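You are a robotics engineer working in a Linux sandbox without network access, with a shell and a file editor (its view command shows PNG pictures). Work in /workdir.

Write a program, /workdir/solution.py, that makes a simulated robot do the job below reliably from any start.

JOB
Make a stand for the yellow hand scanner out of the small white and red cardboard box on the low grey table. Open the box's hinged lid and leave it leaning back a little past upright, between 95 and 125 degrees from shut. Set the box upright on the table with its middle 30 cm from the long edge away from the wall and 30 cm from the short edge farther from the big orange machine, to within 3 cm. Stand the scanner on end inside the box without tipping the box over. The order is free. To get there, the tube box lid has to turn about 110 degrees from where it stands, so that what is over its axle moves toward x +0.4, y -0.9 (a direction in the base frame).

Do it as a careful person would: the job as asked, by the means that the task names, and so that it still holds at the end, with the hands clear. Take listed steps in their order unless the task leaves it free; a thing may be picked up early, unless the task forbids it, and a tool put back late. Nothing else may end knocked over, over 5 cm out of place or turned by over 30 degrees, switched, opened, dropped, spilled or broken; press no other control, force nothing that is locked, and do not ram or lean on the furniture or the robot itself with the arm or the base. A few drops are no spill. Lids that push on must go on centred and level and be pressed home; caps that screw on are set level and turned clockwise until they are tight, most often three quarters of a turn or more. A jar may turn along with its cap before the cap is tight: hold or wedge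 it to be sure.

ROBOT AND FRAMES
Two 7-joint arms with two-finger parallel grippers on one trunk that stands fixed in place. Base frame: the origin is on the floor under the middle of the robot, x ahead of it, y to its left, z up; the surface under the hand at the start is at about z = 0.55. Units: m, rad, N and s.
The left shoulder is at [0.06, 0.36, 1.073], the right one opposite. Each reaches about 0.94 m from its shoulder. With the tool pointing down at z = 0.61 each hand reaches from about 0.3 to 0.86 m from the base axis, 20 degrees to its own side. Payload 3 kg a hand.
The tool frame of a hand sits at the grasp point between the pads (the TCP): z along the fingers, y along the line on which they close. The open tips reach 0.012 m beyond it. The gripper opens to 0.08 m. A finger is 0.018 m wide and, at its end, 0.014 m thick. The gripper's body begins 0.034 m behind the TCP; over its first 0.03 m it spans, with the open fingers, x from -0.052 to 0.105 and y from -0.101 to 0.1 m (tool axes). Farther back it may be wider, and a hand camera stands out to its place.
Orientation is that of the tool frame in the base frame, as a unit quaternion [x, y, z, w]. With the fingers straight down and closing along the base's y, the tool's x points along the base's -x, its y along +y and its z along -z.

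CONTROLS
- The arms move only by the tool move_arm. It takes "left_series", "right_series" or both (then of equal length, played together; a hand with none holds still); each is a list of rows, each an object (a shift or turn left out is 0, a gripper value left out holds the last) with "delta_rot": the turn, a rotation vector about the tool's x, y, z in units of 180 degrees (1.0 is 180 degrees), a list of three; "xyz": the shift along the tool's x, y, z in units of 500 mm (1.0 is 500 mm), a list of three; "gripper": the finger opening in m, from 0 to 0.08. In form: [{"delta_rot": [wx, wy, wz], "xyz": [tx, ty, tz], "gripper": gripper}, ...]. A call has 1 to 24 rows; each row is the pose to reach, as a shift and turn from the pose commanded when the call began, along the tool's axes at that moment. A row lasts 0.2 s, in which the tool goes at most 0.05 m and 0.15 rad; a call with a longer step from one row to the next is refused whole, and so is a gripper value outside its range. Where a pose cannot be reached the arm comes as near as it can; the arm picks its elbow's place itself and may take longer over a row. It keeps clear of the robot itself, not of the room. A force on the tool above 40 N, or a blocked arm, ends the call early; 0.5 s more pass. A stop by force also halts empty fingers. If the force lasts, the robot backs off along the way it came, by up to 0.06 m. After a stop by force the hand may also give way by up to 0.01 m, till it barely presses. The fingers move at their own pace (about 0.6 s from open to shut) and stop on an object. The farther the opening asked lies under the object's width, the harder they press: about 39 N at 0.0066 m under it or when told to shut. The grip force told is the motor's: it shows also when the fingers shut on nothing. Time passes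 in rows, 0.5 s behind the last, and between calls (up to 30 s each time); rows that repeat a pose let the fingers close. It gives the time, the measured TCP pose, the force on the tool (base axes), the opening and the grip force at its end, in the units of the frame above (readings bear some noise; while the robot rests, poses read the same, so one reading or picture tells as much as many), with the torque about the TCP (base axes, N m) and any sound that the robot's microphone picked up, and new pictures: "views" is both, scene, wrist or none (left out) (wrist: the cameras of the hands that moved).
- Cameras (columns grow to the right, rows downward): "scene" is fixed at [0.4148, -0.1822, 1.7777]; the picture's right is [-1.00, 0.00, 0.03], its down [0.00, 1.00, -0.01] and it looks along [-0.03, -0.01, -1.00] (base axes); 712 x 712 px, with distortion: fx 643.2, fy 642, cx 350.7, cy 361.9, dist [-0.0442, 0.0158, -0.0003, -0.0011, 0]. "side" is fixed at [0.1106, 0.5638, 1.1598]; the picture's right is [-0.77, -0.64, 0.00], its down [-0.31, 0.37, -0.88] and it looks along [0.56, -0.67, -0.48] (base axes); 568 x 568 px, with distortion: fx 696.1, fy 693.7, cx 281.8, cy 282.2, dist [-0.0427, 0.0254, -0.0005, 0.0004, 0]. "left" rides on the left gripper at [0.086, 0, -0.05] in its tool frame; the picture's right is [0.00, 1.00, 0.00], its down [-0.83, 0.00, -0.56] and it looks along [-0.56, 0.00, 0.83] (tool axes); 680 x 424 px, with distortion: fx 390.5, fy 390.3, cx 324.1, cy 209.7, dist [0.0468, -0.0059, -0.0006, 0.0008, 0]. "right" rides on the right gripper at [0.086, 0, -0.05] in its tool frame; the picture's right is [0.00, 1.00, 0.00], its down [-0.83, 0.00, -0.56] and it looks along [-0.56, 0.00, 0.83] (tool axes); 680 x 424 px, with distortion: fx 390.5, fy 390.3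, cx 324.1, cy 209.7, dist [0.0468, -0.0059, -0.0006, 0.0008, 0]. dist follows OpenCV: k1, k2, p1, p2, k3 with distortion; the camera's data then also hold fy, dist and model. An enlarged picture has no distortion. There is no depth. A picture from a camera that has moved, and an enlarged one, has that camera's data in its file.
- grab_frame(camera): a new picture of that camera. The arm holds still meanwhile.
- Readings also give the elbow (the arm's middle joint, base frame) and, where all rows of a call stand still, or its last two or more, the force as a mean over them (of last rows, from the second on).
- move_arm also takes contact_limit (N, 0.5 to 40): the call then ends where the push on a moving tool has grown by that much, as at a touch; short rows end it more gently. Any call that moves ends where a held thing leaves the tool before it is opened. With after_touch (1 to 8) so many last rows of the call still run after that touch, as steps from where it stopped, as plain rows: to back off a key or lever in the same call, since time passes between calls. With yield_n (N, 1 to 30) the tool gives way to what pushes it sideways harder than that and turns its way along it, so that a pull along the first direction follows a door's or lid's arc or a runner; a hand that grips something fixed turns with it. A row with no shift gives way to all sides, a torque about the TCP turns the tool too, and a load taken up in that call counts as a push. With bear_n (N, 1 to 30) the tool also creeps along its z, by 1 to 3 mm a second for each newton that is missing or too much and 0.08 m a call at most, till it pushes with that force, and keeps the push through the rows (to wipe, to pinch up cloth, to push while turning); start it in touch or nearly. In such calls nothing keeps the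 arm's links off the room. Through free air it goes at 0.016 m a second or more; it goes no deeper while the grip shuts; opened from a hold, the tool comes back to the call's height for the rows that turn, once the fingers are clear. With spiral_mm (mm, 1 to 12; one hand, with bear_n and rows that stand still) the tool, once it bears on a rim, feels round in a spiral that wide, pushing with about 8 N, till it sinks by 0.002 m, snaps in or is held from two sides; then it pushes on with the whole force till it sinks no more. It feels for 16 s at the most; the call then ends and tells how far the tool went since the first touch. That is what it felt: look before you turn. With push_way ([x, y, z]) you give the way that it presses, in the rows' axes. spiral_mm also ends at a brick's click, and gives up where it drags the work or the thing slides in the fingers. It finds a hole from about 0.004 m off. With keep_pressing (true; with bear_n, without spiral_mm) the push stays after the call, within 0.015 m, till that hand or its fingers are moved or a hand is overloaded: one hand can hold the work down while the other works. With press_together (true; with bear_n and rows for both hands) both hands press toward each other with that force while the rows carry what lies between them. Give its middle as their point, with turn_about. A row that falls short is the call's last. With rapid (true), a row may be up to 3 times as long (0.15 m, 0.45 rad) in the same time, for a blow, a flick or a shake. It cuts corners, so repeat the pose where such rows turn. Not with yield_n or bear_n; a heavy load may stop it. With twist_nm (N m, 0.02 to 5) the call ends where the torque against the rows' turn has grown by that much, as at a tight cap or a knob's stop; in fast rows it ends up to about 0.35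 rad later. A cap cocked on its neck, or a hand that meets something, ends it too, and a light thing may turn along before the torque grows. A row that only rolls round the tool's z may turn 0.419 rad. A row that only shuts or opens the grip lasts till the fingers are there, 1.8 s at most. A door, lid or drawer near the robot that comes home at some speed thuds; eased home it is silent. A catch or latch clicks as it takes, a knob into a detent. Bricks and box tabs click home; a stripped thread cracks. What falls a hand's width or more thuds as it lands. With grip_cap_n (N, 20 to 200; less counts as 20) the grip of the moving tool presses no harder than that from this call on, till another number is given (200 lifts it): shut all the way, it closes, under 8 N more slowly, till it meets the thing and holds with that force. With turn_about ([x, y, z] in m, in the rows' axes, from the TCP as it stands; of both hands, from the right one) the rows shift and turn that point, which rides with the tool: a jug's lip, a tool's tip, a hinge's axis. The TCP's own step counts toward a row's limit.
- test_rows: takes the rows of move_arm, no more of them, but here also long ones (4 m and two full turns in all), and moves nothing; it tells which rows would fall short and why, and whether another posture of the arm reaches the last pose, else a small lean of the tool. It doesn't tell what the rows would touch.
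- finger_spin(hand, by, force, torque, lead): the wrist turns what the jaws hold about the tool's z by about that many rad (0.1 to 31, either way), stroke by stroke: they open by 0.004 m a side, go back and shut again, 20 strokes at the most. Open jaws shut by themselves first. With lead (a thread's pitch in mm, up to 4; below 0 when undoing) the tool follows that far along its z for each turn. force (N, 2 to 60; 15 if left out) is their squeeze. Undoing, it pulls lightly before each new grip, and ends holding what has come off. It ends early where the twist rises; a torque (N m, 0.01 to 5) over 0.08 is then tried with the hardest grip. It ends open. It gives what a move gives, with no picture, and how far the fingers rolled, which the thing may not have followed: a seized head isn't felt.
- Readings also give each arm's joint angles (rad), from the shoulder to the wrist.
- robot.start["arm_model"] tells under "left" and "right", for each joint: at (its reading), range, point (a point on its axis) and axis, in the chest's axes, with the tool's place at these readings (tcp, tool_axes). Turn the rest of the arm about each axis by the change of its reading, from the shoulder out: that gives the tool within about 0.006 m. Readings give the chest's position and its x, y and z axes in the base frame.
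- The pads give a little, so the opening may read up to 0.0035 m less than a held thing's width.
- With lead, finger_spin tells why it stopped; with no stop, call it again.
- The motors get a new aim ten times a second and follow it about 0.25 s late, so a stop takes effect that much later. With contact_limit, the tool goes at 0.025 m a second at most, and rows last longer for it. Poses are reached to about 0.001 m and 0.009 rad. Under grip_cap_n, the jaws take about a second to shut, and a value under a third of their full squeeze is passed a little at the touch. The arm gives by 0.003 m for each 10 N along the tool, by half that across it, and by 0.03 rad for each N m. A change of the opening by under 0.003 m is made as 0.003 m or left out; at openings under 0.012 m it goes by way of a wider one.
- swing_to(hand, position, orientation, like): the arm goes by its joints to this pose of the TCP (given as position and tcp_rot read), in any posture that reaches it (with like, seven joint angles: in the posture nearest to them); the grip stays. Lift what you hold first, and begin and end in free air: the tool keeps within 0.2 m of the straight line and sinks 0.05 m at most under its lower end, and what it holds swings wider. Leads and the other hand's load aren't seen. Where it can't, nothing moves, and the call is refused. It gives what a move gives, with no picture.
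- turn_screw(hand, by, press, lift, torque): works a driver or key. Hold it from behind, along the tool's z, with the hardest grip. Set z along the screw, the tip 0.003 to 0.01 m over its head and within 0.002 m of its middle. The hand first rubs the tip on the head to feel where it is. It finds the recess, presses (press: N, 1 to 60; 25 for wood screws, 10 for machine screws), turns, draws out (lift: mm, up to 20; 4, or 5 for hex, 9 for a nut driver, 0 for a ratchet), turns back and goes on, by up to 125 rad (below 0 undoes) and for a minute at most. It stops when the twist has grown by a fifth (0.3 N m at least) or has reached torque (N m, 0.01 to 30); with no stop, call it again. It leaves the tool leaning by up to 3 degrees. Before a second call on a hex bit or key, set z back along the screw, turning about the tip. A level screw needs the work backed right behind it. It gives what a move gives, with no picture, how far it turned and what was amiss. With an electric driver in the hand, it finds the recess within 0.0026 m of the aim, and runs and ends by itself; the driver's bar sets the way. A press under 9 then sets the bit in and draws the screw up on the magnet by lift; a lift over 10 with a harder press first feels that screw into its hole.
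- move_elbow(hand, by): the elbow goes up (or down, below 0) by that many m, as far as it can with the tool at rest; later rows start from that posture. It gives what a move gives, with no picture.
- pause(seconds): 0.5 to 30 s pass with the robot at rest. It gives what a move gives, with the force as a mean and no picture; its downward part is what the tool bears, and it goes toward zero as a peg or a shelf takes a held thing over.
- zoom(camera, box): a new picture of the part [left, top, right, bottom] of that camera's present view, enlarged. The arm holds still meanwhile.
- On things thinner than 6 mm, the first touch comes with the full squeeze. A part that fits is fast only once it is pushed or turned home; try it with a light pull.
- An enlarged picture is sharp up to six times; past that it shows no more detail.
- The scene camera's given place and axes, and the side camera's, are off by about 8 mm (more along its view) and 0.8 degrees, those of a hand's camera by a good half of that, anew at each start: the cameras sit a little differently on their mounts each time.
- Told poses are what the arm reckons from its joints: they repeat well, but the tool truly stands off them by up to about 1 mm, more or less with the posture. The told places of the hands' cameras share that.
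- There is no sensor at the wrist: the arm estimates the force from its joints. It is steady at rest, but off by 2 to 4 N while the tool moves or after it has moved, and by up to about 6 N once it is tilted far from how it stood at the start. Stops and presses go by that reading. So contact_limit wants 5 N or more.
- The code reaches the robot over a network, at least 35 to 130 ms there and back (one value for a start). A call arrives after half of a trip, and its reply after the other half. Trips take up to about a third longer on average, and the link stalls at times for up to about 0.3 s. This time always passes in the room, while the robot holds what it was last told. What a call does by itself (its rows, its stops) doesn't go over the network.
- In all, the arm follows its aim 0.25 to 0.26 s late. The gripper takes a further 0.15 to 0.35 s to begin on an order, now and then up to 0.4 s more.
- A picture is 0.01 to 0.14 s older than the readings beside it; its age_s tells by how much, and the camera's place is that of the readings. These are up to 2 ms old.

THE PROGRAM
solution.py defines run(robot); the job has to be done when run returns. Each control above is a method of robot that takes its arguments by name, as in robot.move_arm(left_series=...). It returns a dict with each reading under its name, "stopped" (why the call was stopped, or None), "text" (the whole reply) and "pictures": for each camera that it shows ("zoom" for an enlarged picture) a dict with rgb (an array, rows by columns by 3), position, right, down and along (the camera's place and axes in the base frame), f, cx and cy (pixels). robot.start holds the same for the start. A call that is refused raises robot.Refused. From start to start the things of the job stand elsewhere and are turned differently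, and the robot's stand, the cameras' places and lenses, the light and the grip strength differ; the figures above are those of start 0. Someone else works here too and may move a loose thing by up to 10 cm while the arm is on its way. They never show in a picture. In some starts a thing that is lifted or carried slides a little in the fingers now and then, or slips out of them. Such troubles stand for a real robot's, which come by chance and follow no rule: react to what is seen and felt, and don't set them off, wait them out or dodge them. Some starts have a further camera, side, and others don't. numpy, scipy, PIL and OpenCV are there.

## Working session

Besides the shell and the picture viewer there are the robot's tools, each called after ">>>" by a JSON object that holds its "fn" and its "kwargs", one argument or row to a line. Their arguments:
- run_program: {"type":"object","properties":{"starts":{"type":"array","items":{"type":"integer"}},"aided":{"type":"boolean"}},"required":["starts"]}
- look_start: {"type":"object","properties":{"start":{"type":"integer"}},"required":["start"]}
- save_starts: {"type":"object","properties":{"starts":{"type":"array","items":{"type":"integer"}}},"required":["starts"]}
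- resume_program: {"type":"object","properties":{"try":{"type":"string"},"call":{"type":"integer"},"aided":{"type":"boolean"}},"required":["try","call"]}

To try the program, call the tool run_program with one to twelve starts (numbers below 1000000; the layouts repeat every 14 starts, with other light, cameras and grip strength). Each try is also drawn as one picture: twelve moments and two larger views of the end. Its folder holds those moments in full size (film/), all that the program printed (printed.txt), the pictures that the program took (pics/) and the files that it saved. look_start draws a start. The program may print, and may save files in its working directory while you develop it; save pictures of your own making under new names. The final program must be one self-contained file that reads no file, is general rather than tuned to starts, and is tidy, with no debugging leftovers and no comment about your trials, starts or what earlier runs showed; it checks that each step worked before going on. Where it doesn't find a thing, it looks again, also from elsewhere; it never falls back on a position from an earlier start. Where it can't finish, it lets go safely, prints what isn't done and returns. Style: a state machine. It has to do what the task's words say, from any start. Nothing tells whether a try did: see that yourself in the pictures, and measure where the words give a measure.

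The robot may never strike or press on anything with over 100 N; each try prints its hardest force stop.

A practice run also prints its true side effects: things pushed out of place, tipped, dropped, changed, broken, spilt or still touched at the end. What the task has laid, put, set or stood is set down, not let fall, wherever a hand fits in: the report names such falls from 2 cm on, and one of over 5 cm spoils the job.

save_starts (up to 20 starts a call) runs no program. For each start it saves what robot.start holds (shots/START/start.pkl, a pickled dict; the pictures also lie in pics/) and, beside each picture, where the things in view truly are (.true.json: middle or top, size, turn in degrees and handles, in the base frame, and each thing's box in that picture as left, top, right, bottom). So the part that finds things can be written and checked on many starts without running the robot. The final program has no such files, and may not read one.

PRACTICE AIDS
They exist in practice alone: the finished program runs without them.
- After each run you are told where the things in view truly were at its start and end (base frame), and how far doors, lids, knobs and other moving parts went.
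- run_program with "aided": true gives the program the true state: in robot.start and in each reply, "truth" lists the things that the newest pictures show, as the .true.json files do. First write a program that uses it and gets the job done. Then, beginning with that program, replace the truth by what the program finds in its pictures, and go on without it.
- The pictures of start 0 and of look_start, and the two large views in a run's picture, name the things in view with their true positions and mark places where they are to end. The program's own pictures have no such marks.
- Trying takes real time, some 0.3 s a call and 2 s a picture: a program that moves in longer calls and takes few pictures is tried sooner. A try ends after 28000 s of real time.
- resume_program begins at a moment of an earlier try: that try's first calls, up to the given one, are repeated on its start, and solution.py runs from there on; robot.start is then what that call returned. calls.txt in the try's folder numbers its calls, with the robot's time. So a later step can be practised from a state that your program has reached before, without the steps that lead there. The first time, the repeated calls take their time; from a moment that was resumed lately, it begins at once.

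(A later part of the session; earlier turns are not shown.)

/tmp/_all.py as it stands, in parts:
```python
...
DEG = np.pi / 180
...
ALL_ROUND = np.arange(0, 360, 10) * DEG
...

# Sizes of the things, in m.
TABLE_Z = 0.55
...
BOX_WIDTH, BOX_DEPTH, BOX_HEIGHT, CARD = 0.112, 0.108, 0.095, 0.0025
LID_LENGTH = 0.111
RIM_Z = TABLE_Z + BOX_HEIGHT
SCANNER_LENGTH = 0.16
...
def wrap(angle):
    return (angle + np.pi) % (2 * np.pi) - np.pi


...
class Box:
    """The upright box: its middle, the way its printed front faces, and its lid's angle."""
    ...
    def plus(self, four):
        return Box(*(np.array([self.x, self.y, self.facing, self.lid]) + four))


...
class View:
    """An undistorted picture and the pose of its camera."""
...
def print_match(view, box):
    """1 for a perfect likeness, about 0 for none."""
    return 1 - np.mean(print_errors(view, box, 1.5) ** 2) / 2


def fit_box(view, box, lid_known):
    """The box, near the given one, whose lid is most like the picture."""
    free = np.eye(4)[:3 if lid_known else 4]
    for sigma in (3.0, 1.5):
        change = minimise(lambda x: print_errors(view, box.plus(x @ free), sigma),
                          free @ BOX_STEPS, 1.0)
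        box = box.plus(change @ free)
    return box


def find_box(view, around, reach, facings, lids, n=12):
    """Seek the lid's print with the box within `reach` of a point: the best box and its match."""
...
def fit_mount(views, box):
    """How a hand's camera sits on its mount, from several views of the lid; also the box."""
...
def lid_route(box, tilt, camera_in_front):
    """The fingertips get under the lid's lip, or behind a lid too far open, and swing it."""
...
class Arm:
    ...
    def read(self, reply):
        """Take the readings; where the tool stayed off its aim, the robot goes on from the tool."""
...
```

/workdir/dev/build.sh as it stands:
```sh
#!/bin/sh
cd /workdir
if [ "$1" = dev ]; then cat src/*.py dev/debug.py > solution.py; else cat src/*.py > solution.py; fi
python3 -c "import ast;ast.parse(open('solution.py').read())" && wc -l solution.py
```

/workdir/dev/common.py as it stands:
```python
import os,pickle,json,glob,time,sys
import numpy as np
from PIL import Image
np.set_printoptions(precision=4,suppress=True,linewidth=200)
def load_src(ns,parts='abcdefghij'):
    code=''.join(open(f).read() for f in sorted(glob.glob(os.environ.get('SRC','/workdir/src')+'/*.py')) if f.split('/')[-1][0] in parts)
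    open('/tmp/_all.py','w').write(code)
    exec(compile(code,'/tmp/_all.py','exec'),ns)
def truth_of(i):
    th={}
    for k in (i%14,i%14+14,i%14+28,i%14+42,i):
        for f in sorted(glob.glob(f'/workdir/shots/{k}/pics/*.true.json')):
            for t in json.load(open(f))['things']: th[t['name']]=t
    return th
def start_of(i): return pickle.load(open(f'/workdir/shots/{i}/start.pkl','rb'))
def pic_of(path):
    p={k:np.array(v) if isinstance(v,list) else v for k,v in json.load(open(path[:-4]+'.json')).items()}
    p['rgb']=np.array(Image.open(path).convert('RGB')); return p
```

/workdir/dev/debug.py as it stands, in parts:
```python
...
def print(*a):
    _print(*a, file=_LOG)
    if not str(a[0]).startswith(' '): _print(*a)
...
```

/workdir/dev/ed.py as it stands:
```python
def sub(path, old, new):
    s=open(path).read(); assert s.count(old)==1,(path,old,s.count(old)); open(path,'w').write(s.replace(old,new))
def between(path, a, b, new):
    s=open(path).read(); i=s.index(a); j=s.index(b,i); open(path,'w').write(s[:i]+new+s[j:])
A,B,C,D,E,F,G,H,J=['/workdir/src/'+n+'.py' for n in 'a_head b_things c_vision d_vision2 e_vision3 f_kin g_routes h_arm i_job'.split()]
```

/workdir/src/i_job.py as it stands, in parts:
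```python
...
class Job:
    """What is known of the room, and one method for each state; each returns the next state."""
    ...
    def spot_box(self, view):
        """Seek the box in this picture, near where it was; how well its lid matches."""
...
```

```bash
cd /workdir && cp dev/final_v4.py solution.py && cmp solution.py runs/034_start96/solution.py && echo restored
```

```text
restored
```

View /workdir/view/c.png

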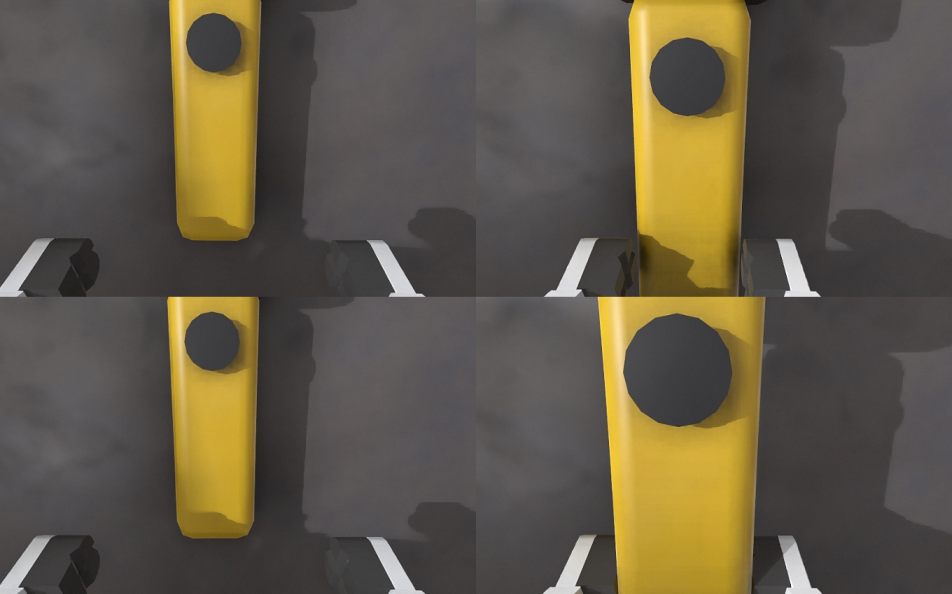

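```bash
cd /workdir && cat > dev/t_101.py <<'EOF'
import sys, glob, time
sys.path.insert(0,'dev')
from common import *
load_src(globals())
d='runs/034_start101/pics/'
fmt=lambda b:f"({b.x:.4f},{b.y:.4f},f={wrap(b.facing)/DEG:.1f},lid={b.lid/DEG:.1f})"
scene=View(pic_of(d+'004_scene.png'))
box,m=find_box(scene,np.array([0.6,-0.1,TABLE_Z]),0.36,ALL_ROUND,[0]); print('survey',fmt(box),m)
class J: pass
j=J(); j.box=box
views=[]
for n in (8,12,15):
    v=View(pic_of(d+f'{n:03d}_right.png')); m=Job.spot_box(j,v); views.append(v); print(n,fmt(j.box),'%.2f'%m)
mount,j.box=fit_mount(views,j.box); print('mount',mount,fmt(j.box),[round(float(print_match(v,j.box)),2) for v in views])
ims=[]
for n in (26,45):
    v=View(pic_of(d+f'{n:03d}_right.png'),mount); m=Job.spot_box(j,v); print(n,fmt(j.box),'%.2f'%m)
    for tilt in (22,30):
        for front in (False,True):
            r=lid_route(j.box,tilt*DEG,front); print('   ',tilt,front,[p.p for p in r.approach])
    views.append(v)
ims=[np.ascontiguousarray(v.rgb[...,::-1]).astype(np.uint8) for v in views]+[cv2.imread(d+'041_right.png')]
cv2.imwrite('view/c.png',cv2.resize(np.vstack([np.hstack(ims[k:k+2]) for k in (0,2,4)]),None,fx=0.7,fy=0.7,interpolation=cv2.INTER_AREA))
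EOF
python3 dev/t_101.py; cat runs/035_start101/printed.txt | tail -12; sed -n 1,28p runs/034_start101/calls.txt | tr '\n' ';'
```

```text
survey (0.5846,0.0793,f=150.6,lid=0.0) 0.97359246
8 (0.5010,0.1165,f=150.9,lid=181.5) 0.97
12 (0.4972,0.1124,f=150.6,lid=181.6) 0.97
15 (0.4970,0.1122,f=150.6,lid=180.7) 0.97
mount [ 0.0049 -0.0018 -0.0056  0.0022 -0.005   0.0008] (0.4960,0.1173,f=150.6,lid=179.9) [0.97, 0.97, 0.98]
26 (0.4966,0.1180,f=150.4,lid=179.8) 0.98
    22 False [array([0.6937, 0.0062, 0.8029]), array([0.6937, 0.0062, 0.6123]), array([0.6599, 0.0254, 0.6218])]
    22 True [array([0.6937, 0.0062, 0.8029]), array([0.6937, 0.0062, 0.6123]), array([0.6599, 0.0254, 0.6218])]
    30 False [array([0.6927, 0.0068, 0.8027]), array([0.6927, 0.0068, 0.6131]), array([0.6589, 0.0259, 0.6226])]
    30 True [array([0.6927, 0.0068, 0.8119]), array([0.6927, 0.0068, 0.6131]), array([0.6589, 0.0259, 0.6226])]
45 (0.6420,0.0972,f=146.8,lid=0.0) 0.97
    22 False [array([0.572 , 0.143 , 0.8029]), array([0.572 , 0.143 , 0.6951]), array([0.572 , 0.143 , 0.6351])]
    22 True [array([0.572 , 0.143 , 0.8029]), array([0.572 , 0.143 , 0.6951]), array([0.572 , 0.143 , 0.6351])]
    30 False [array([0.5719, 0.1431, 0.8027]), array([0.5719, 0.1431, 0.6937]), array([0.5719, 0.1431, 0.6337])]
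    30 True [array([0.5719, 0.1431, 0.8119]), array([0.5719, 0.1431, 0.6937]), array([0.5719, 0.1431, 0.6337])]
right_position: [0.6966, 0.0029, 0.655]
right_tcp_rot: [0.95, -0.248, -0.184, -0.049]
right_wrist_force: [0.2, -1.3, 2.2]
right_ft_torque: [0.16, -0.15, -0.02]
right_grip_width: 0.0499
right_grip_force: 0.1
right_joint angles: [0.333, 1.625, 0.384, 0.468, -0.096, 1.302, -2.231]
right_elbow: [0.344, -0.2292, 0.98]
right hand out of reach, approached as far as the arm can: row 8 (row 8: the arm is stretched; short by 0.01 m and 0.0 rad)
right joints allow a turn about the tool's z of: [4.363, -1.396]
chest position: [-0.0, 0.0001, 1.073]
chest axes: [[1.0, 0.0, 0.0], [0.0, 1.0, -0.0
1 3.6 s move_arm;2 6.6 s move_arm;3 6.7 s grab_frame;4 14.6 s swing_to;5 17.3 s swing_to;6 17.4 s grab_frame;7 26.6 s swing_to;8 28.2 s swing_to;9 28.3 s grab_frame;10 29.8 s swing_to;11 31.2 s swing_to;12 31.3 s grab_frame;13 36.0 s swing_to;14 37.5 s swing_to;15 37.5 s grab_frame;16 39.4 s swing_to;17 40.9 s swing_to;18 41.0 s grab_frame;19 42.9 s swing_to;20 44.1 s swing_to;21 44.2 s grab_frame;22 44.5 s grab_frame;23 46.5 s swing_to;24 48.2 s swing_to;25 50.0 s swing_to;26 51.7 s swing_to;27 53.9 s move_arm;28 56.3 s move_arm;
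```

View /workdir/view/c.png

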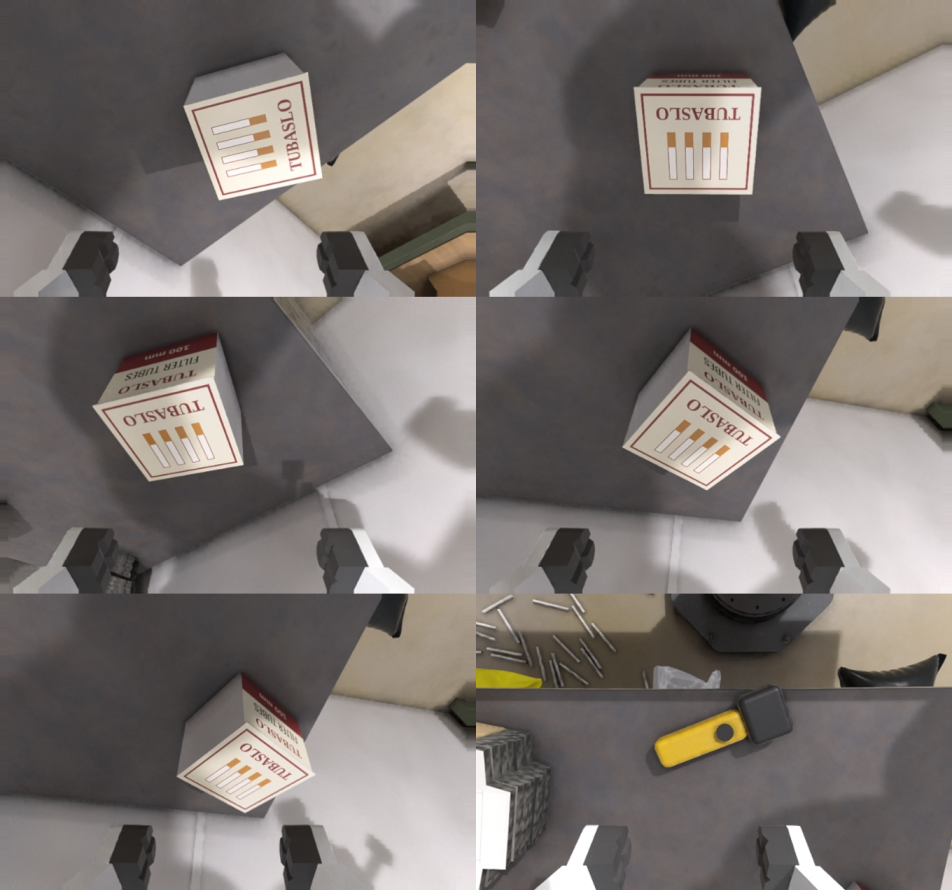

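```bash
cd /workdir && rm -rf dev/src_v4 && cp -r src dev/src_v4 && cat > /tmp/e.py <<'EOF'
import sys; sys.path.insert(0,'/workdir/dev')
from ed import *
sub(A,'''LID_LENGTH = 0.111
''','''LID_LENGTH, LID_STOP = 0.111, 150 * DEG
''')
sub(A,'''# Sizes of the things, in m.''','''# Sizes of the things, in m, and how far the lid can open.''')
sub(C,'''    """The box, near the given one, whose lid is most like the picture."""
''','''    """The box, near the given one, whose lid is most like the picture.

    The lid is kept within its hinge's range: laid flat back, it would look just like a shut one.
    """
''')
sub(C,'''        box = box.plus(change @ free)
    return box
''','''        box = box.plus(change @ free)
        box = replace(box, lid=np.clip(box.lid, -4 * DEG, LID_STOP + 4 * DEG))
    return box
''')
EOF
python3 /tmp/e.py && python3 dev/t_101.py | grep -v "^   "
cat > dev/t_stress.py <<'EOF'
import sys, glob, time, re
sys.path.insert(0,'dev')
from common import *
load_src(globals())
fmt=lambda b:f"({b.x:.3f},{b.y:.3f},f={wrap(b.facing)/DEG:.0f},lid={b.lid/DEG:.0f})"
def cases():
    out=[]
    for d in sorted(glob.glob('runs/0*')):
        if int(d[5:8])<13 or not os.path.exists(d+'/views.pkl'): continue
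        f=d+'/trace.txt' if os.path.exists(d+'/trace.txt') else d+'/printed.txt'
        ns={int(m[1]) for m in re.finditer(r'\[(\d+) t=[^\]]*\] spot_box',open(f).read())}
        out+=[(d,n) for n in sorted(ns)]
    return out
class J: pass
def one_run(item):
    d,ns=item; V={v[0]:v for v in pickle.load(open(d+'/views.pkl','rb'))}; out=[]
    for n in ns:
        if n not in V: continue
        _,cam,pic,T,arms=V[n]
        if 'tube box' not in T: continue
        mount=[a[3] for a in arms if a[0]==cam][0]
        b,l=T['tube box'],T['tube box lid']
        true=Box(*b['centre'][:2],(b['yaw']-90)*DEG,float(l['now'])*DEG)
        v=View(pic,np.zeros(6) if mount is None else mount)
        r=np.random.default_rng(n+len(d)+int(d[5:8])); a=r.uniform(0,6.28); s=r.uniform(0.02,0.1)
        j=J(); j.box=true.plus([s*np.cos(a),s*np.sin(a),r.normal()*0.15,0])
        m=Job.spot_box(j,v); g=j.box
        out.append((d,n,float(m),np.hypot(g.x-true.x,g.y-true.y),abs(wrap(g.facing-true.facing))/DEG,abs(g.lid-true.lid)/DEG,fmt(g),fmt(true),float(print_match(v,fit_box(v,true,False)))))
    return out
if __name__=='__main__':
    from multiprocessing import Pool
    cv2.setNumThreads(1)
    C=cases(); k=int(sys.argv[1]); C=C[int(sys.argv[2])::k]; by={}
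    for d,n in C: by.setdefault(d,[]).append(n)
    t=time.time()
    with Pool(2) as p: R=sum(p.map(one_run,list(by.items()),1),[])
    wrong=[r for r in R if r[2]>0.65 and (r[3]>0.025 or r[4]>12 or r[5]>12)]
    missed=[r for r in R if r[2]<=0.65 and r[8]>0.85]
    print(len(R),'views %.0fs'%(time.time()-t),'wrong',len(wrong),'missed',len(missed))
    for r in wrong: print('WRONG',r[0][5:],r[1],'m %.2f (true %.2f)'%(r[2],r[8]),r[6],r[7])
    for r in missed: print('missed',r[0][5:],r[1],'m %.2f (true %.2f)'%(r[2],r[8]),r[7])
EOF
python3 -c "
import sys;sys.argv=['x'];exec(open('dev/t_stress.py').read().split('if __name__')[0]);print(len(cases()))"; export OMP_NUM_THREADS=1; SRC=/workdir/dev/src_v4 timeout 500 python3 dev/t_stress.py 4 0
```

```text
survey (0.5846,0.0793,f=150.6,lid=0.0) 0.97359246
8 (0.5966,0.0606,f=150.5,lid=0.0) 0.93
12 (0.5921,0.0588,f=150.6,lid=0.0) 0.92
15 (0.5921,0.0604,f=150.8,lid=0.0) 0.94
mount [ 0.0032 -0.0007 -0.0073  0.0015  0.0002 -0.0101] (0.5928,0.0624,f=151.3,lid=0.0) [0.97, 0.97, 0.98]
26 (0.5929,0.0629,f=151.3,lid=0.0) 0.98
45 (0.6440,0.0982,f=147.5,lid=0.0) 0.97
722
```

```bash
cd /workdir && export OMP_NUM_THREADS=1 OPENBLAS_NUM_THREADS=1 && rm -rf /tmp/src_v5 && cp -r src /tmp/src_v5 && SRC=/tmp/src_v5 python3 dev/t_stress.py 1 0 > /tmp/stress_new.txt 2>&1; cat /tmp/stress_new.txt | cut -c1-150 | head -80
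```

```text
Still running in the background as job /tmp/bash_jobs.1000/cca8a2f2e01c (pid 9350).
```

```bash
ps -eo pid,etime,time,pcpu,cmd | grep t_stress | grep -v grep; cat /tmp/stress_new.txt
```

```text
(no output)
```

```bash
cat /tmp/stress_new.txt | cut -c1-150 | head -90
```

```text
722 views 2503s wrong 0 missed 5
missed 013_start16 21 m 0.39 (true 0.98) (0.504,-0.033,f=-35,lid=-0)
missed 013_start25 10 m 0.43 (true 0.97) (0.407,-0.040,f=47,lid=-0)
missed 016_start44 55 m 0.41 (true 0.93) (0.493,-0.026,f=-36,lid=111)
missed 033_start73 189 m 0.35 (true 0.93) (0.600,-0.101,f=-95,lid=110)
missed 033_start73 261 m 0.33 (true 0.97) (0.600,-0.101,f=-95,lid=110)
```

```bash
cd /workdir && sh dev/build.sh && cp solution.py dev/final_v5.py && diff dev/final_v4.py solution.py; awk 'length>100' solution.py
```

```text
1760 solution.py
37c37
< # Sizes of the things, in m.
---
> # Sizes of the things, in m, and how far the lid can open.
41c41
< LID_LENGTH = 0.111
---
> LID_LENGTH, LID_STOP = 0.111, 150 * DEG
319c319,322
<     """The box, near the given one, whose lid is most like the picture."""
---
>     """The box, near the given one, whose lid is most like the picture.
> 
>     The lid is kept within its hinge's range: laid flat back, it would look just like a shut one.
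>     """
324a328
>         box = replace(box, lid=np.clip(box.lid, -4 * DEG, LID_STOP + 4 * DEG))
```

>>> {"fn": "run_program", "kwargs": {
  "starts": [108,109,110,111,112,113,114,115,116,117,118,119]
}}

```text
start 108: the program ran to its end; ended at 168 s after 102 calls; force stops 0; side effects: none; picture: runs/036_start108/film.png
truly, at the start (base frame, m): tube box lid middle [0.678, -0.038, 0.646], turned to -0.0 degrees (shut 0.0, open 150.0); tube box middle [0.678, -0.039, 0.597], turned -176.0 degrees; low table top [0.6, -0.28, 0.55], turned -180.0 degrees; hand scanner middle [0.446, 0.013, 0.568], turned -141.0 degrees; scanner button middle [0.442, 0.01, 0.582], slid to -0.0 (shut 0.0, open 0.003); banded blank bundle middle [0.789, -0.537, 0.966], turned -87.0 degrees; banded blank bundle middle [0.42, -0.505, 0.587], turned -102.0 degrees; banded blank bundle middle [0.781, -0.539, 1.03], turned -88.0 degrees; banded blank bundle middle [0.789, -0.563, 0.902], turned -94.0 degrees; banded blank bundle middle [0.785, -0.533, 1.094], turned -87.0 degrees; banded blank bundle middle [0.788, -0.557, 0.838], turned -92.0 degrees
truly, at the end (base frame, m): tube box lid middle [0.583, -0.224, 0.697], turned to 110.0 degrees (shut 0.0, open 150.0); tube box middle [0.6, -0.152, 0.597], turned 167.0 degrees; low table top [0.6, -0.28, 0.55], turned -180.0 degrees; hand scanner middle [0.601, -0.148, 0.632], turned 76.0 degrees; tubebox top [0.6, -0.152, 0.553], turned 167.0 degrees; banded blank bundle middle [0.781, -0.539, 1.03], turned -88.0 degrees; banded blank bundle middle [0.789, -0.537, 0.966], turned -87.0 degrees; banded blank bundle middle [0.785, -0.533, 1.094], turned -87.0 degrees; banded blank bundle middle [0.789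, -0.563, 0.902], turned -94.0 degrees; banded blank bundle middle [0.42, -0.505, 0.587], turned -102.0 degrees; banded blank bundle middle [0.788, -0.557, 0.838], turned -92.0 degrees; banded blank bundle middle [0.78, -0.567, 0.774], turned -90.0 degrees
truly, parts that move: tube box lid turns from 0 (shut) to 150 (open) degrees: -0 at the start, -0 to 110 on the way, 110 at the end; scanner button slides from 0 (shut) to 3 (open) mm: -0 at the start, -0 to -0 on the way, -0 at the end
Done: the scanner stands in the open box, and the box is at its place.

start 109: the program ran to its end; ended at 168 s after 114 calls; force stops 0; side effects: none; picture: runs/036_start109/film.png
truly, at the start (base frame, m): tube box lid middle [0.408, -0.039, 0.646], turned to -0.0 degrees (shut 0.0, open 150.0); tube box middle [0.407, -0.04, 0.597], turned 137.0 degrees; low table top [0.6, -0.23, 0.55], turned 180.0 degrees; hand scanner middle [0.669, 0.11, 0.568], turned 116.0 degrees; scanner button middle [0.667, 0.114, 0.582], slid to -0.0 (shut 0.0, open 0.003); banded blank bundle middle [0.789, -0.488, 0.966], turned -87.0 degrees; banded blank bundle middle [0.781, -0.49, 1.03], turned -88.0 degrees; banded blank bundle middle [0.784, -0.483, 1.094], turned -87.0 degrees; banded blank bundle middle [0.788, -0.513, 0.902], turned -94.0 degrees; banded blank bundle middle [0.788, -0.508, 0.838], turned -92.0 degrees; banded blank bundle middle [0.42, -0.455, 0.587], turned -102.0 degrees; banded blank bundle middle [0.78, -0.517, 0.774], turned -90.0 degrees
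truly, at the end (base frame, m): tube box lid middle [0.577, -0.179, 0.696], turned to 111.6 degrees (shut 0.0, open 150.0); tube box middle [0.591, -0.105, 0.597], turned 169.0 degrees; low table top [0.6, -0.23, 0.55], turned 180.0 degrees; hand scanner middle [0.594, -0.085, 0.632], turned 76.0 degrees; tubebox top [0.591, -0.105, 0.553], turned 169.0 degrees; banded blank bundle middle [0.781, -0.49, 1.03], turned -88.0 degrees; banded blank bundle middle [0.789, -0.488, 0.966], turned -87.0 degrees; banded blank bundle middle [0.784, -0.483, 1.094], turned -87.0 degrees; banded blank bundle middle [0.788, -0.513, 0.902], turned -94.0 degrees; banded blank bundle middle [0.42, -0.455, 0.587], turned -102.0 degrees; banded blank bundle middle [0.788, -0.508, 0.838], turned -92.0 degrees; tube filler air valve middle [0.28, -0.915, 0.934], turned to 90.0 degrees (shut 0.0, open 90.0); banded blank bundle middle [0.78, -0.517, 0.774], turned -90.0 degrees
truly, parts that move: tube box lid turns from 0 (shut) to 150 (open) degrees: -0 at the start, -0 to 111.6 on the way, 111.6 at the end; scanner button slides from 0 (shut) to 3 (open) mm: -0 at the start, -0 to -0 on the way, -0 at the end; tube filler air valve turns from 0 (shut) to 90 (open) degrees: 90 at the start, 90 to 90 on the way, 90 at the end
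Done: the scanner stands in the open box, and the box is at its place.

start 110: the program ran to its end; ended at 207 s after 133 calls; force stops 0; side effects: none; picture: runs/036_start110/film.png
truly, at the start (base frame, m): tube box lid middle [0.609, -0.11, 0.646], turned to -0.0 degrees (shut 0.0, open 150.0); tube box middle [0.608, -0.108, 0.597], turned 31.0 degrees; low table top [0.65, -0.18, 0.55], turned 180.0 degrees; hand scanner middle [0.477, 0.182, 0.568], turned 117.0 degrees; scanner button middle [0.475, 0.186, 0.582], slid to -0.0 (shut 0.0, open 0.003); banded blank bundle middle [0.831, -0.44, 1.03], turned -88.0 degrees; banded blank bundle middle [0.839, -0.438, 0.966], turned -87.0 degrees; banded blank bundle middle [0.47, -0.405, 0.587], turned -102.0 degrees; banded blank bundle middle [0.834, -0.433, 1.094], turned -87.0 degrees; banded blank bundle middle [0.838, -0.463, 0.902], turned -94.0 degrees; banded blank bundle middle [0.838, -0.458, 0.838], turned -92.0 degrees; banded blank bundle middle [0.83, -0.467, 0.774], turned -90.0 degrees
truly, at the end (base frame, m): tube box lid middle [0.623, -0.109, 0.698], turned to 104.5 degrees (shut 0.0, open 150.0); tube box middle [0.652, -0.046, 0.597], turned 155.0 degrees; low table top [0.65, -0.18, 0.55], turned 180.0 degrees; hand scanner middle [0.649, -0.044, 0.632], turned 64.0 degrees; tubebox top [0.652, -0.046, 0.553], turned 155.0 degrees; tube filler air valve middle [0.33, -0.866, 0.934], turned to 90.0 degrees (shut 0.0, open 90.0); banded blank bundle middle [0.45, -0.825, 0.745], turned -176.0 degrees; banded blank bundle middle [0.47, -0.405, 0.587], turned -102.0 degrees; banded blank bundle middle [0.831, -0.44, 1.03], turned -88.0 degrees; banded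 blank bundle middle [0.839, -0.438, 0.966], turned -87.0 degrees; banded blank bundle middle [0.834, -0.433, 1.094], turned -87.0 degrees
truly, parts that move: tube box lid turns from 0 (shut) to 150 (open) degrees: -0 at the start, -0 to 104.5 on the way, 104.5 at the end; scanner button slides from 0 (shut) to 3 (open) mm: -0 at the start, -0 to -0 on the way, -0 at the end; tube filler air valve turns from 0 (shut) to 90 (open) degrees: 90 at the start, 90 to 90 on the way, 90 at the end
Done: the scanner stands in the open box, and the box is at its place.

start 111: the program ran to its end; ended at 206 s after 127 calls; force stops 0; side effects: none; picture: runs/036_start111/film.png
truly, at the start (base frame, m): tube box lid middle [0.626, -0.067, 0.646], turned to -0.0 degrees (shut 0.0, open 150.0); tube box middle [0.626, -0.065, 0.597], turned 18.0 degrees; low table top [0.55, -0.28, 0.55], turned 180.0 degrees; hand scanner middle [0.409, 0.002, 0.568], turned -26.0 degrees; banded blank bundle middle [0.731, -0.54, 1.03], turned -88.0 degrees; banded blank bundle middle [0.739, -0.538, 0.966], turned -87.0 degrees; banded blank bundle middle [0.734, -0.533, 1.094], turned -87.0 degrees; scanner button middle [0.413, 0.0, 0.582], slid to -0.0 (shut 0.0, open 0.003); banded blank bundle middle [0.738, -0.563, 0.902], turned -94.0 degrees; banded blank bundle middle [0.738, -0.557, 0.838], turned -92.0 degrees; banded blank bundle middle [0.73, -0.567, 0.774], turned -90.0 degrees
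truly, at the end (base frame, m): tube box lid middle [0.583, -0.092, 0.698], turned to 104.4 degrees (shut 0.0, open 150.0); tube box middle [0.552, -0.153, 0.597], turned -27.0 degrees; low table top [0.55, -0.28, 0.55], turned 180.0 degrees; hand scanner middle [0.546, -0.164, 0.632], turned -116.0 degrees; tubebox top [0.552, -0.153, 0.553], turned -27.0 degrees; banded blank bundle middle [0.731, -0.54, 1.03], turned -88.0 degrees; banded blank bundle middle [0.739, -0.538, 0.966], turned -87.0 degrees; banded blank bundle middle [0.734, -0.533, 1.094], turned -87.0 degrees; banded blank bundle middle [0.738, -0.563, 0.902], turned -94.0 degrees; banded blank bundle middle [0.738, -0.557, 0.838], turned -92.0 degrees; banded blank bundle middle [0.73, -0.567, 0.774], turned -90.0 degrees; banded blank bundle middle [0.37, -0.505, 0.587], turned -102.0 degrees
truly, parts that move: tube box lid turns from 0 (shut) to 150 (open) degrees: -0 at the start, -0 to 104.4 on the way, 104.4 at the end; scanner button slides from 0 (shut) to 3 (open) mm: -0 at the start, -0 to -0 on the way, -0 at the end
Setback in OPEN_LID: the box has been moved
Done: the scanner stands in the open box, and the box is at its place.

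start 112: the program ran to its end; ended at 198 s after 129 calls; force stops 0; side effects: none; picture: runs/036_start112/film.png
truly, at the start (base frame, m): tube box lid middle [0.446, -0.139, 0.646], turned to -0.0 degrees (shut 0.0, open 150.0); tube box middle [0.447, -0.14, 0.597], turned -156.0 degrees; low table top [0.6, -0.28, 0.55], turned -180.0 degrees; hand scanner middle [0.526, 0.036, 0.568], turned -79.0 degrees; banded blank bundle middle [0.789, -0.537, 0.966], turned -87.0 degrees; banded blank bundle middle [0.781, -0.539, 1.03], turned -88.0 degrees; banded blank bundle middle [0.42, -0.505, 0.587], turned -102.0 degrees; banded blank bundle middle [0.789, -0.563, 0.902], turned -94.0 degrees; banded blank bundle middle [0.788, -0.557, 0.838], turned -92.0 degrees; banded blank bundle middle [0.785, -0.533, 1.094], turned -87.0 degrees; scanner button middle [0.527, 0.031, 0.582], slid to -0.0 (shut 0.0, open 0.003); banded blank bundle middle [0.78, -0.567, 0.774], turned -90.0 degrees; banded blank bundle middle [0.79, -0.558, 0.71], turned -90.0 degrees
truly, at the end (base frame, m): tube box lid middle [0.584, -0.224, 0.697], turned to 110.0 degrees (shut 0.0, open 150.0); tube box middle [0.601, -0.152, 0.597], turned 167.0 degrees; low table top [0.6, -0.28, 0.55], turned -180.0 degrees; hand scanner middle [0.6, -0.151, 0.632], turned 77.0 degrees; tubebox top [0.601, -0.152, 0.553], turned 167.0 degrees; banded blank bundle middle [0.781, -0.539, 1.03], turned -88.0 degrees; banded blank bundle middle [0.789, -0.537, 0.966], turned -87.0 degrees; banded blank bundle middle [0.785, -0.533, 1.094], turned -87.0 degrees; banded blank bundle middle [0.789, -0.563, 0.902], turned -94.0 degrees; banded blank bundle middle [0.42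, -0.505, 0.587], turned -102.0 degrees; banded blank bundle middle [0.788, -0.557, 0.838], turned -92.0 degrees; banded blank bundle middle [0.78, -0.567, 0.774], turned -90.0 degrees
truly, parts that move: tube box lid turns from 0 (shut) to 150 (open) degrees: -0 at the start, -0 to 110 on the way, 110 at the end; scanner button slides from 0 (shut) to 3 (open) mm: -0 at the start, -0 to -0 on the way, -0 at the end
Done: the scanner stands in the open box, and the box is at its place.

start 113: the program ran to its end; ended at 185 s after 114 calls; force stops 0; side effects: none; picture: runs/036_start113/film.png
truly, at the start (base frame, m): tube box lid middle [0.492, 0.085, 0.646], turned to -0.0 degrees (shut 0.0, open 150.0); tube box middle [0.492, 0.087, 0.597], turned -10.0 degrees; low table top [0.6, -0.18, 0.55], turned 180.0 degrees; hand scanner middle [0.669, 0.171, 0.568], turned 74.0 degrees; banded blank bundle middle [0.789, -0.438, 0.966], turned -87.0 degrees; banded blank bundle middle [0.781, -0.44, 1.03], turned -88.0 degrees; banded blank bundle middle [0.784, -0.433, 1.094], turned -87.0 degrees; banded blank bundle middle [0.788, -0.463, 0.902], turned -94.0 degrees
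truly, at the end (base frame, m): tube box lid middle [0.559, -0.118, 0.697], turned to 110.0 degrees (shut 0.0, open 150.0); tube box middle [0.593, -0.052, 0.597], turned 152.0 degrees; low table top [0.6, -0.18, 0.55], turned 180.0 degrees; hand scanner middle [0.599, -0.04, 0.632], turned 62.0 degrees; tubebox top [0.593, -0.052, 0.553], turned 152.0 degrees; banded blank bundle middle [0.781, -0.44, 1.03], turned -88.0 degrees; tube filler air valve middle [0.28, -0.865, 0.934], turned to 90.0 degrees (shut 0.0, open 90.0); banded blank bundle middle [0.789, -0.438, 0.966], turned -87.0 degrees; banded blank bundle middle [0.784, -0.433, 1.094], turned -87.0 degrees; banded blank bundle middle [0.788, -0.463, 0.902], turned -94.0 degrees; banded blank bundle middle [0.4, -0.825, 0.745], turned -176.0 degrees; banded blank bundle middle [0.788, -0.458, 0.838], turned -92.0 degrees; banded blank bundle middle [0.42, -0.405, 0.587], turned -102.0 degrees; banded blank bundle middle [0.78, -0.467, 0.774], turned -90.0 degrees
truly, parts that move: tube box lid turns from 0 (shut) to 150 (open) degrees: -0 at the start, -0 to 110 on the way, 110 at the end; tube filler air valve turns from 0 (shut) to 90 (open) degrees: 90 at the start, 90 to 90 on the way, 90 at the end; scanner button slides from 0 (shut) to 3 (open) mm: -0 at the start, -0 to -0 on the way, -0 at the end
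Done: the scanner stands in the open box, and the box is at its place.

start 114: the program ran to its end; ended at 769 s after 535 calls; force stops 0; side effects: scanner on the floor; refuse sack was pushed out of place; picture: runs/036_start114/film.png
truly, at the start (base frame, m): tube box lid middle [0.505, -0.034, 0.646], turned to -0.0 degrees (shut 0.0, open 150.0); tube box middle [0.504, -0.033, 0.597], turned 55.0 degrees; low table top [0.65, -0.18, 0.55], turned 180.0 degrees; hand scanner middle [0.61, 0.177, 0.568], turned -9.0 degrees; banded blank bundle middle [0.839, -0.438, 0.966], turned -87.0 degrees; banded blank bundle middle [0.838, -0.463, 0.902], turned -94.0 degrees; banded blank bundle middle [0.831, -0.44, 1.03], turned -88.0 degrees; banded blank bundle middle [0.838, -0.458, 0.838], turned -92.0 degrees; scanner button middle [0.615, 0.176, 0.582], slid to -0.0 (shut 0.0, open 0.003); banded blank bundle middle [0.83, -0.467, 0.774], turned -90.0 degrees; banded blank bundle middle [0.834, -0.433, 1.094], turned -87.0 degrees; banded blank bundle middle [0.47, -0.405, 0.587], turned -102.0 degrees; banded blank bundle middle [0.84, -0.458, 0.71], turned -90.0 degrees; banded blank bundle middle [0.829, -0.461, 0.646], turned -93.0 degrees
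truly, at the end (base frame, m): tube box lid middle [0.654, 0.025, 0.696], turned to 111.3 degrees (shut 0.0, open 150.0); tube box middle [0.651, -0.051, 0.597], turned -2.0 degrees; low table top [0.65, -0.18, 0.55], turned 180.0 degrees; hand scanner middle [0.779, 0.335, 0.027], turned 91.0 degrees; tubebox top [0.651, -0.051, 0.553], turned -2.0 degrees; tube filler air valve middle [0.33, -0.866, 0.934], turned to 90.0 degrees (shut 0.0, open 90.0); banded blank bundle middle [0.45, -0.825, 0.745], turned -176.0 degrees; banded blank bundle middle [0.47, -0.405, 0.587], turned -102.0 degrees; banded blank bundle middle [0.831, -0.44, 1.03], turned -88.0 degrees; banded blank bundle middle [0.839, -0.438, 0.966], turned -87.0 degrees; banded blank bundle middle [0.834, -0.433, 1.094], turned -87.0 degrees
truly, parts that move: tube box lid turns from 0 (shut) to 150 (open) degrees: -0 at the start, -0 to 111.3 on the way, 111.3 at the end; scanner button slides from 0 (shut) to 3 (open) mm: -0 at the start, -0 to -0 on the way, -0 at the end; tube filler air valve turns from 0 (shut) to 90 (open) degrees: 90 at the start, 90 to 90 on the way, 90 at the end
Setback in PICK_SCANNER: the scanner slid in the fingers
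Setback in STAND_SCANNER: the hand was stopped with the scanner
Setback in INSPECT: the scanner is not where it was
Setback in SURVEY: the table, the box or the scanner does not show
Setback in SURVEY: the table, the box or the scanner does not show
Setback in SURVEY: the table, the box or the scanner does not show
Setback in SURVEY: the table, the box or the scanner does not show
Setback in SURVEY: the table, the box or the scanner does not show
Setback in SURVEY: the table, the box or the scanner does not show
Setback in SURVEY: the table, the box or the scanner does not show
Setback in SURVEY: the table, the box or the scanner does not show
Setback in SURVEY: the table, the box or the scanner does not show
Setback in SURVEY: the table, the box or the scanner does not show
Setback in SURVEY: the table, the box or the scanner does not show
Setback in SURVEY: the table, the box or the scanner does not show
Setback in SURVEY: the table, the box or the scanner does not show
Not done: open the lid to between 95 and 125 degrees.
Not done: set the box at its place.
Not done: stand the scanner in the box.

start 115: the program ran to its end; ended at 176 s after 104 calls; force stops 0; side effects: none; picture: runs/036_start115/film.png
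truly, at the start (base frame, m): tube box lid middle [0.592, 0.062, 0.646], turned to -0.0 degrees (shut 0.0, open 150.0); tube box middle [0.593, 0.062, 0.597], turned -119.0 degrees; low table top [0.6, -0.23, 0.55], turned 180.0 degrees; hand scanner middle [0.348, -0.114, 0.568], turned 112.0 degrees; banded blank bundle middle [0.789, -0.488, 0.966], turned -87.0 degrees; banded blank bundle middle [0.781, -0.49, 1.03], turned -88.0 degrees; banded blank bundle middle [0.788, -0.513, 0.902], turned -94.0 degrees; banded blank bundle middle [0.788, -0.508, 0.838], turned -92.0 degrees; banded blank bundle middle [0.78, -0.517, 0.774], turned -90.0 degrees; banded blank bundle middle [0.79, -0.508, 0.71], turned -90.0 degrees; banded blank bundle middle [0.779, -0.511, 0.646], turned -93.0 degrees; banded blank bundle middle [0.42, -0.455, 0.587], turned -102.0 degrees
truly, at the end (base frame, m): tube box lid middle [0.606, -0.028, 0.697], turned to 110.2 degrees (shut 0.0, open 150.0); tube box middle [0.6, -0.102, 0.597], turned -4.0 degrees; low table top [0.6, -0.23, 0.55], turned 180.0 degrees; hand scanner middle [0.601, -0.105, 0.632], turned -94.0 degrees; tubebox top [0.6, -0.102, 0.553], turned -4.0 degrees; banded blank bundle middle [0.781, -0.49, 1.03], turned -88.0 degrees; banded blank bundle middle [0.789, -0.488, 0.966], turned -87.0 degrees; banded blank bundle middle [0.788, -0.513, 0.902], turned -94.0 degrees; banded blank bundle middle [0.42, -0.455, 0.587], turned -102.0 degrees; banded blank bundle middle [0.788, -0.508, 0.838], turned -92.0 degrees; tube filler air valve middle [0.28, -0.915, 0.934], turned to 90.0 degrees (shut 0.0, open 90.0); banded blank bundle middle [0.78, -0.517, 0.774], turned -90.0 degrees
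truly, parts that move: tube box lid turns from 0 (shut) to 150 (open) degrees: -0 at the start, -0 to 110.2 on the way, 110.2 at the end; tube filler air valve turns from 0 (shut) to 90 (open) degrees: 90 at the start, 90 to 90 on the way, 90 at the end; scanner button slides from 0 (shut) to 3 (open) mm: -0 at the start, -0 to -0 on the way, -0 at the end
Done: the scanner stands in the open box, and the box is at its place.

start 116: the program ran to its end; ended at 215 s after 132 calls; force stops 0; side effects: none; picture: runs/036_start116/film.png
truly, at the start (base frame, m): tube box lid middle [0.641, -0.252, 0.646], turned to -0.0 degrees (shut 0.0, open 150.0); tube box middle [0.642, -0.253, 0.597], turned -130.0 degrees; low table top [0.55, -0.28, 0.55], turned -180.0 degrees; hand scanner middle [0.378, 0.068, 0.568], turned 47.0 degrees; banded blank bundle middle [0.739, -0.563, 0.902], turned -94.0 degrees; banded blank bundle middle [0.738, -0.557, 0.838], turned -92.0 degrees; banded blank bundle middle [0.739, -0.537, 0.966], turned -87.0 degrees; banded blank bundle middle [0.73, -0.567, 0.774], turned -90.0 degrees; banded blank bundle middle [0.731, -0.539, 1.03], turned -88.0 degrees; banded blank bundle middle [0.74, -0.558, 0.71], turned -90.0 degrees; banded blank bundle middle [0.735, -0.533, 1.094], turned -87.0 degrees; banded blank bundle middle [0.37, -0.505, 0.587], turned -102.0 degrees; banded blank bundle middle [0.729, -0.56, 0.646], turned -93.0 degrees; banded blank bundle middle [0.734, -0.573, 0.582], turned -88.0 degrees; scanner button middle [0.381, 0.072, 0.582], slid to -0.0 (shut 0.0, open 0.003)
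truly, at the end (base frame, m): tube box lid middle [0.586, -0.087, 0.697], turned to 109.8 degrees (shut 0.0, open 150.0); tube box middle [0.552, -0.153, 0.597], turned -27.0 degrees; low table top [0.55, -0.28, 0.55], turned -180.0 degrees; hand scanner middle [0.546, -0.164, 0.632], turned -117.0 degrees; tubebox top [0.552, -0.153, 0.553], turned -27.0 degrees; banded blank bundle middle [0.731, -0.539, 1.03], turned -88.0 degrees; banded blank bundle middle [0.739, -0.537, 0.966], turned -87.0 degrees; banded blank bundle middle [0.735, -0.533, 1.094], turned -87.0 degrees; banded blank bundle middle [0.739, -0.563, 0.902], turned -94.0 degrees; banded blank bundle middle [0.738, -0.557, 0.838], turned -92.0 degrees; banded blank bundle middle [0.73, -0.567, 0.774], turned -90.0 degrees; banded blank bundle middle [0.37, -0.505, 0.587], turned -102.0 degrees
truly, parts that move: tube box lid turns from 0 (shut) to 150 (open) degrees: -0 at the start, -0 to 109.8 on the way, 109.8 at the end; scanner button slides from 0 (shut) to 3 (open) mm: -0 at the start, -0 to -0 on the way, -0 at the end
Setback in OPEN_LID: the box has been moved
Done: the scanner stands in the open box, and the box is at its place.

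start 117: the program ran to its end; ended at 293 s after 167 calls; force stops 0; side effects: none; picture: runs/036_start117/film.png
truly, at the start (base frame, m): tube box lid middle [0.577, -0.217, 0.646], turned to -0.0 degrees (shut 0.0, open 150.0); tube box middle [0.579, -0.216, 0.597], turned -75.0 degrees; low table top [0.65, -0.23, 0.55], turned 180.0 degrees; hand scanner middle [0.475, 0.123, 0.568], turned 72.0 degrees; scanner button middle [0.477, 0.128, 0.582], slid to -0.0 (shut 0.0, open 0.003); banded blank bundle middle [0.831, -0.49, 1.03], turned -88.0 degrees; banded blank bundle middle [0.839, -0.488, 0.966], turned -87.0 degrees; banded blank bundle middle [0.834, -0.483, 1.094], turned -87.0 degrees; banded blank bundle middle [0.838, -0.513, 0.902], turned -94.0 degrees; banded blank bundle middle [0.47, -0.455, 0.587], turned -102.0 degrees; banded blank bundle middle [0.838, -0.508, 0.838], turned -92.0 degrees; banded blank bundle middle [0.83, -0.517, 0.774], turned -90.0 degrees
truly, at the end (base frame, m): tube box lid middle [0.659, -0.035, 0.698], turned to 105.3 degrees (shut 0.0, open 150.0); tube box middle [0.651, -0.104, 0.597], turned -6.0 degrees; low table top [0.65, -0.23, 0.55], turned 180.0 degrees; hand scanner middle [0.65, -0.107, 0.632], turned -94.0 degrees; tubebox top [0.651, -0.104, 0.553], turned -6.0 degrees; banded blank bundle middle [0.47, -0.455, 0.587], turned -102.0 degrees; tube filler air valve middle [0.33, -0.916, 0.934], turned to 90.0 degrees (shut 0.0, open 90.0); banded blank bundle middle [0.831, -0.49, 1.03], turned -88.0 degrees; banded blank bundle middle [0.839, -0.488, 0.966], turned -87.0 degrees; banded blank bundle middle [0.834, -0.483, 1.094], turned -87.0 degrees; banded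 blank bundle middle [0.838, -0.513, 0.902], turned -94.0 degrees
truly, parts that move: tube box lid turns from 0 (shut) to 150 (open) degrees: -0 at the start, -0 to 105.3 on the way, 105.3 at the end; scanner button slides from 0 (shut) to 3 (open) mm: -0 at the start, -0 to -0 on the way, -0 at the end; tube filler air valve turns from 0 (shut) to 90 (open) degrees: 90 at the start, 90 to 90 on the way, 90 at the end
Setback in OPEN_LID: the box has been moved
Done: the scanner stands in the open box, and the box is at its place.

start 118: the program ran to its end; ended at 197 s after 128 calls; force stops 0; side effects: none; picture: runs/036_start118/film.png
truly, at the start (base frame, m): tube box lid middle [0.609, -0.229, 0.646], turned to -0.0 degrees (shut 0.0, open 150.0); tube box middle [0.609, -0.227, 0.597], turned -16.0 degrees; low table top [0.6, -0.18, 0.55], turned 180.0 degrees; hand scanner middle [0.418, 0.028, 0.568], turned -105.0 degrees; banded blank bundle middle [0.789, -0.438, 0.966], turned -87.0 degrees; banded blank bundle middle [0.788, -0.463, 0.902], turned -94.0 degrees; banded blank bundle middle [0.781, -0.44, 1.03], turned -88.0 degrees; banded blank bundle middle [0.788, -0.458, 0.838], turned -92.0 degrees; banded blank bundle middle [0.784, -0.433, 1.094], turned -87.0 degrees; banded blank bundle middle [0.78, -0.467, 0.774], turned -90.0 degrees; banded blank bundle middle [0.42, -0.405, 0.587], turned -102.0 degrees; banded blank bundle middle [0.79, -0.458, 0.71], turned -90.0 degrees; banded blank bundle middle [0.779, -0.461, 0.646], turned -93.0 degrees; scanner button middle [0.417, 0.023, 0.582], slid to -0.0 (shut 0.0, open 0.003)
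truly, at the end (base frame, m): tube box lid middle [0.626, 0.02, 0.697], turned to 110.4 degrees (shut 0.0, open 150.0); tube box middle [0.6, -0.05, 0.597], turned -20.0 degrees; low table top [0.6, -0.18, 0.55], turned 180.0 degrees; hand scanner middle [0.596, -0.06, 0.632], turned -109.0 degrees; tubebox top [0.6, -0.05, 0.553], turned -20.0 degrees; banded blank bundle middle [0.781, -0.44, 1.03], turned -88.0 degrees; tube filler air valve middle [0.28, -0.865, 0.934], turned to 90.0 degrees (shut 0.0, open 90.0); banded blank bundle middle [0.789, -0.438, 0.966], turned -87.0 degrees; banded blank bundle middle [0.784, -0.433, 1.094], turned -87.0 degrees; banded blank bundle middle [0.788, -0.463, 0.902], turned -94.0 degrees; banded blank bundle middle [0.4, -0.825, 0.745], turned -176.0 degrees; banded blank bundle middle [0.788, -0.458, 0.838], turned -92.0 degrees; banded blank bundle middle [0.42, -0.405, 0.587], turned -102.0 degrees; banded blank bundle middle [0.78, -0.467, 0.774], turned -90.0 degrees
truly, parts that move: tube box lid turns from 0 (shut) to 150 (open) degrees: -0 at the start, -0 to 110.4 on the way, 110.4 at the end; scanner button slides from 0 (shut) to 3 (open) mm: -0 at the start, -0 to -0 on the way, -0 at the end; tube filler air valve turns from 0 (shut) to 90 (open) degrees: 90 at the start, 90 to 90 on the way, 90 at the end
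Done: the scanner stands in the open box, and the box is at its place.

start 119: the program ran to its end; ended at 298 s after 167 calls; force stops 0; side effects: none; picture: runs/036_start119/film.png
truly, at the start (base frame, m): tube box lid middle [0.387, -0.028, 0.646], turned to -0.0 degrees (shut 0.0, open 150.0); tube box middle [0.387, -0.029, 0.597], turned 178.0 degrees; low table top [0.6, -0.18, 0.55], turned 180.0 degrees; hand scanner middle [0.53, 0.138, 0.568], turned 75.0 degrees; banded blank bundle middle [0.789, -0.438, 0.966], turned -87.0 degrees; banded blank bundle middle [0.788, -0.463, 0.902], turned -94.0 degrees; banded blank bundle middle [0.781, -0.44, 1.03], turned -88.0 degrees; banded blank bundle middle [0.788, -0.458, 0.838], turned -92.0 degrees; banded blank bundle middle [0.78, -0.467, 0.774], turned -90.0 degrees; banded blank bundle middle [0.784, -0.433, 1.094], turned -87.0 degrees; scanner button middle [0.531, 0.143, 0.582], slid to -0.0 (shut 0.0, open 0.003); banded blank bundle middle [0.79, -0.458, 0.71], turned -90.0 degrees; banded blank bundle middle [0.779, -0.461, 0.646], turned -93.0 degrees; banded blank bundle middle [0.42, -0.405, 0.587], turned -102.0 degrees; banded blank bundle middle [0.784, -0.473, 0.582], turned -88.0 degrees
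truly, at the end (base frame, m): tube box lid middle [0.615, -0.125, 0.697], turned to 109.9 degrees (shut 0.0, open 150.0); tube box middle [0.599, -0.053, 0.597], turned -167.0 degrees; low table top [0.6, -0.18, 0.55], turned 180.0 degrees; hand scanner middle [0.594, -0.034, 0.632], turned 101.0 degrees; tubebox top [0.599, -0.053, 0.553], turned -167.0 degrees; banded blank bundle middle [0.781, -0.44, 1.03], turned -88.0 degrees; tube filler air valve middle [0.28, -0.865, 0.934], turned to 90.0 degrees (shut 0.0, open 90.0); banded blank bundle middle [0.789, -0.438, 0.966], turned -87.0 degrees; banded blank bundle middle [0.784, -0.433, 1.094], turned -87.0 degrees; banded blank bundle middle [0.788, -0.463, 0.902], turned -94.0 degrees; banded blank bundle middle [0.4, -0.825, 0.745], turned -176.0 degrees; banded blank bundle middle [0.788, -0.458, 0.838], turned -92.0 degrees; banded blank bundle middle [0.42, -0.405, 0.587], turned -102.0 degrees; banded blank bundle middle [0.78, -0.467, 0.774], turned -90.0 degrees
truly, parts that move: tube box lid turns from 0 (shut) to 150 (open) degrees: -0 at the start, -0 to 109.9 on the way, 109.9 at the end; scanner button slides from 0 (shut) to 3 (open) mm: -0 at the start, -0 to -0 on the way, -0 at the end; tube filler air valve turns from 0 (shut) to 90 (open) degrees: 90 at the start, 90 to 90 on the way, 90 at the end
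Setback in OPEN_LID: the box has been moved
Done: the scanner stands in the open box, and the box is at its place.
```

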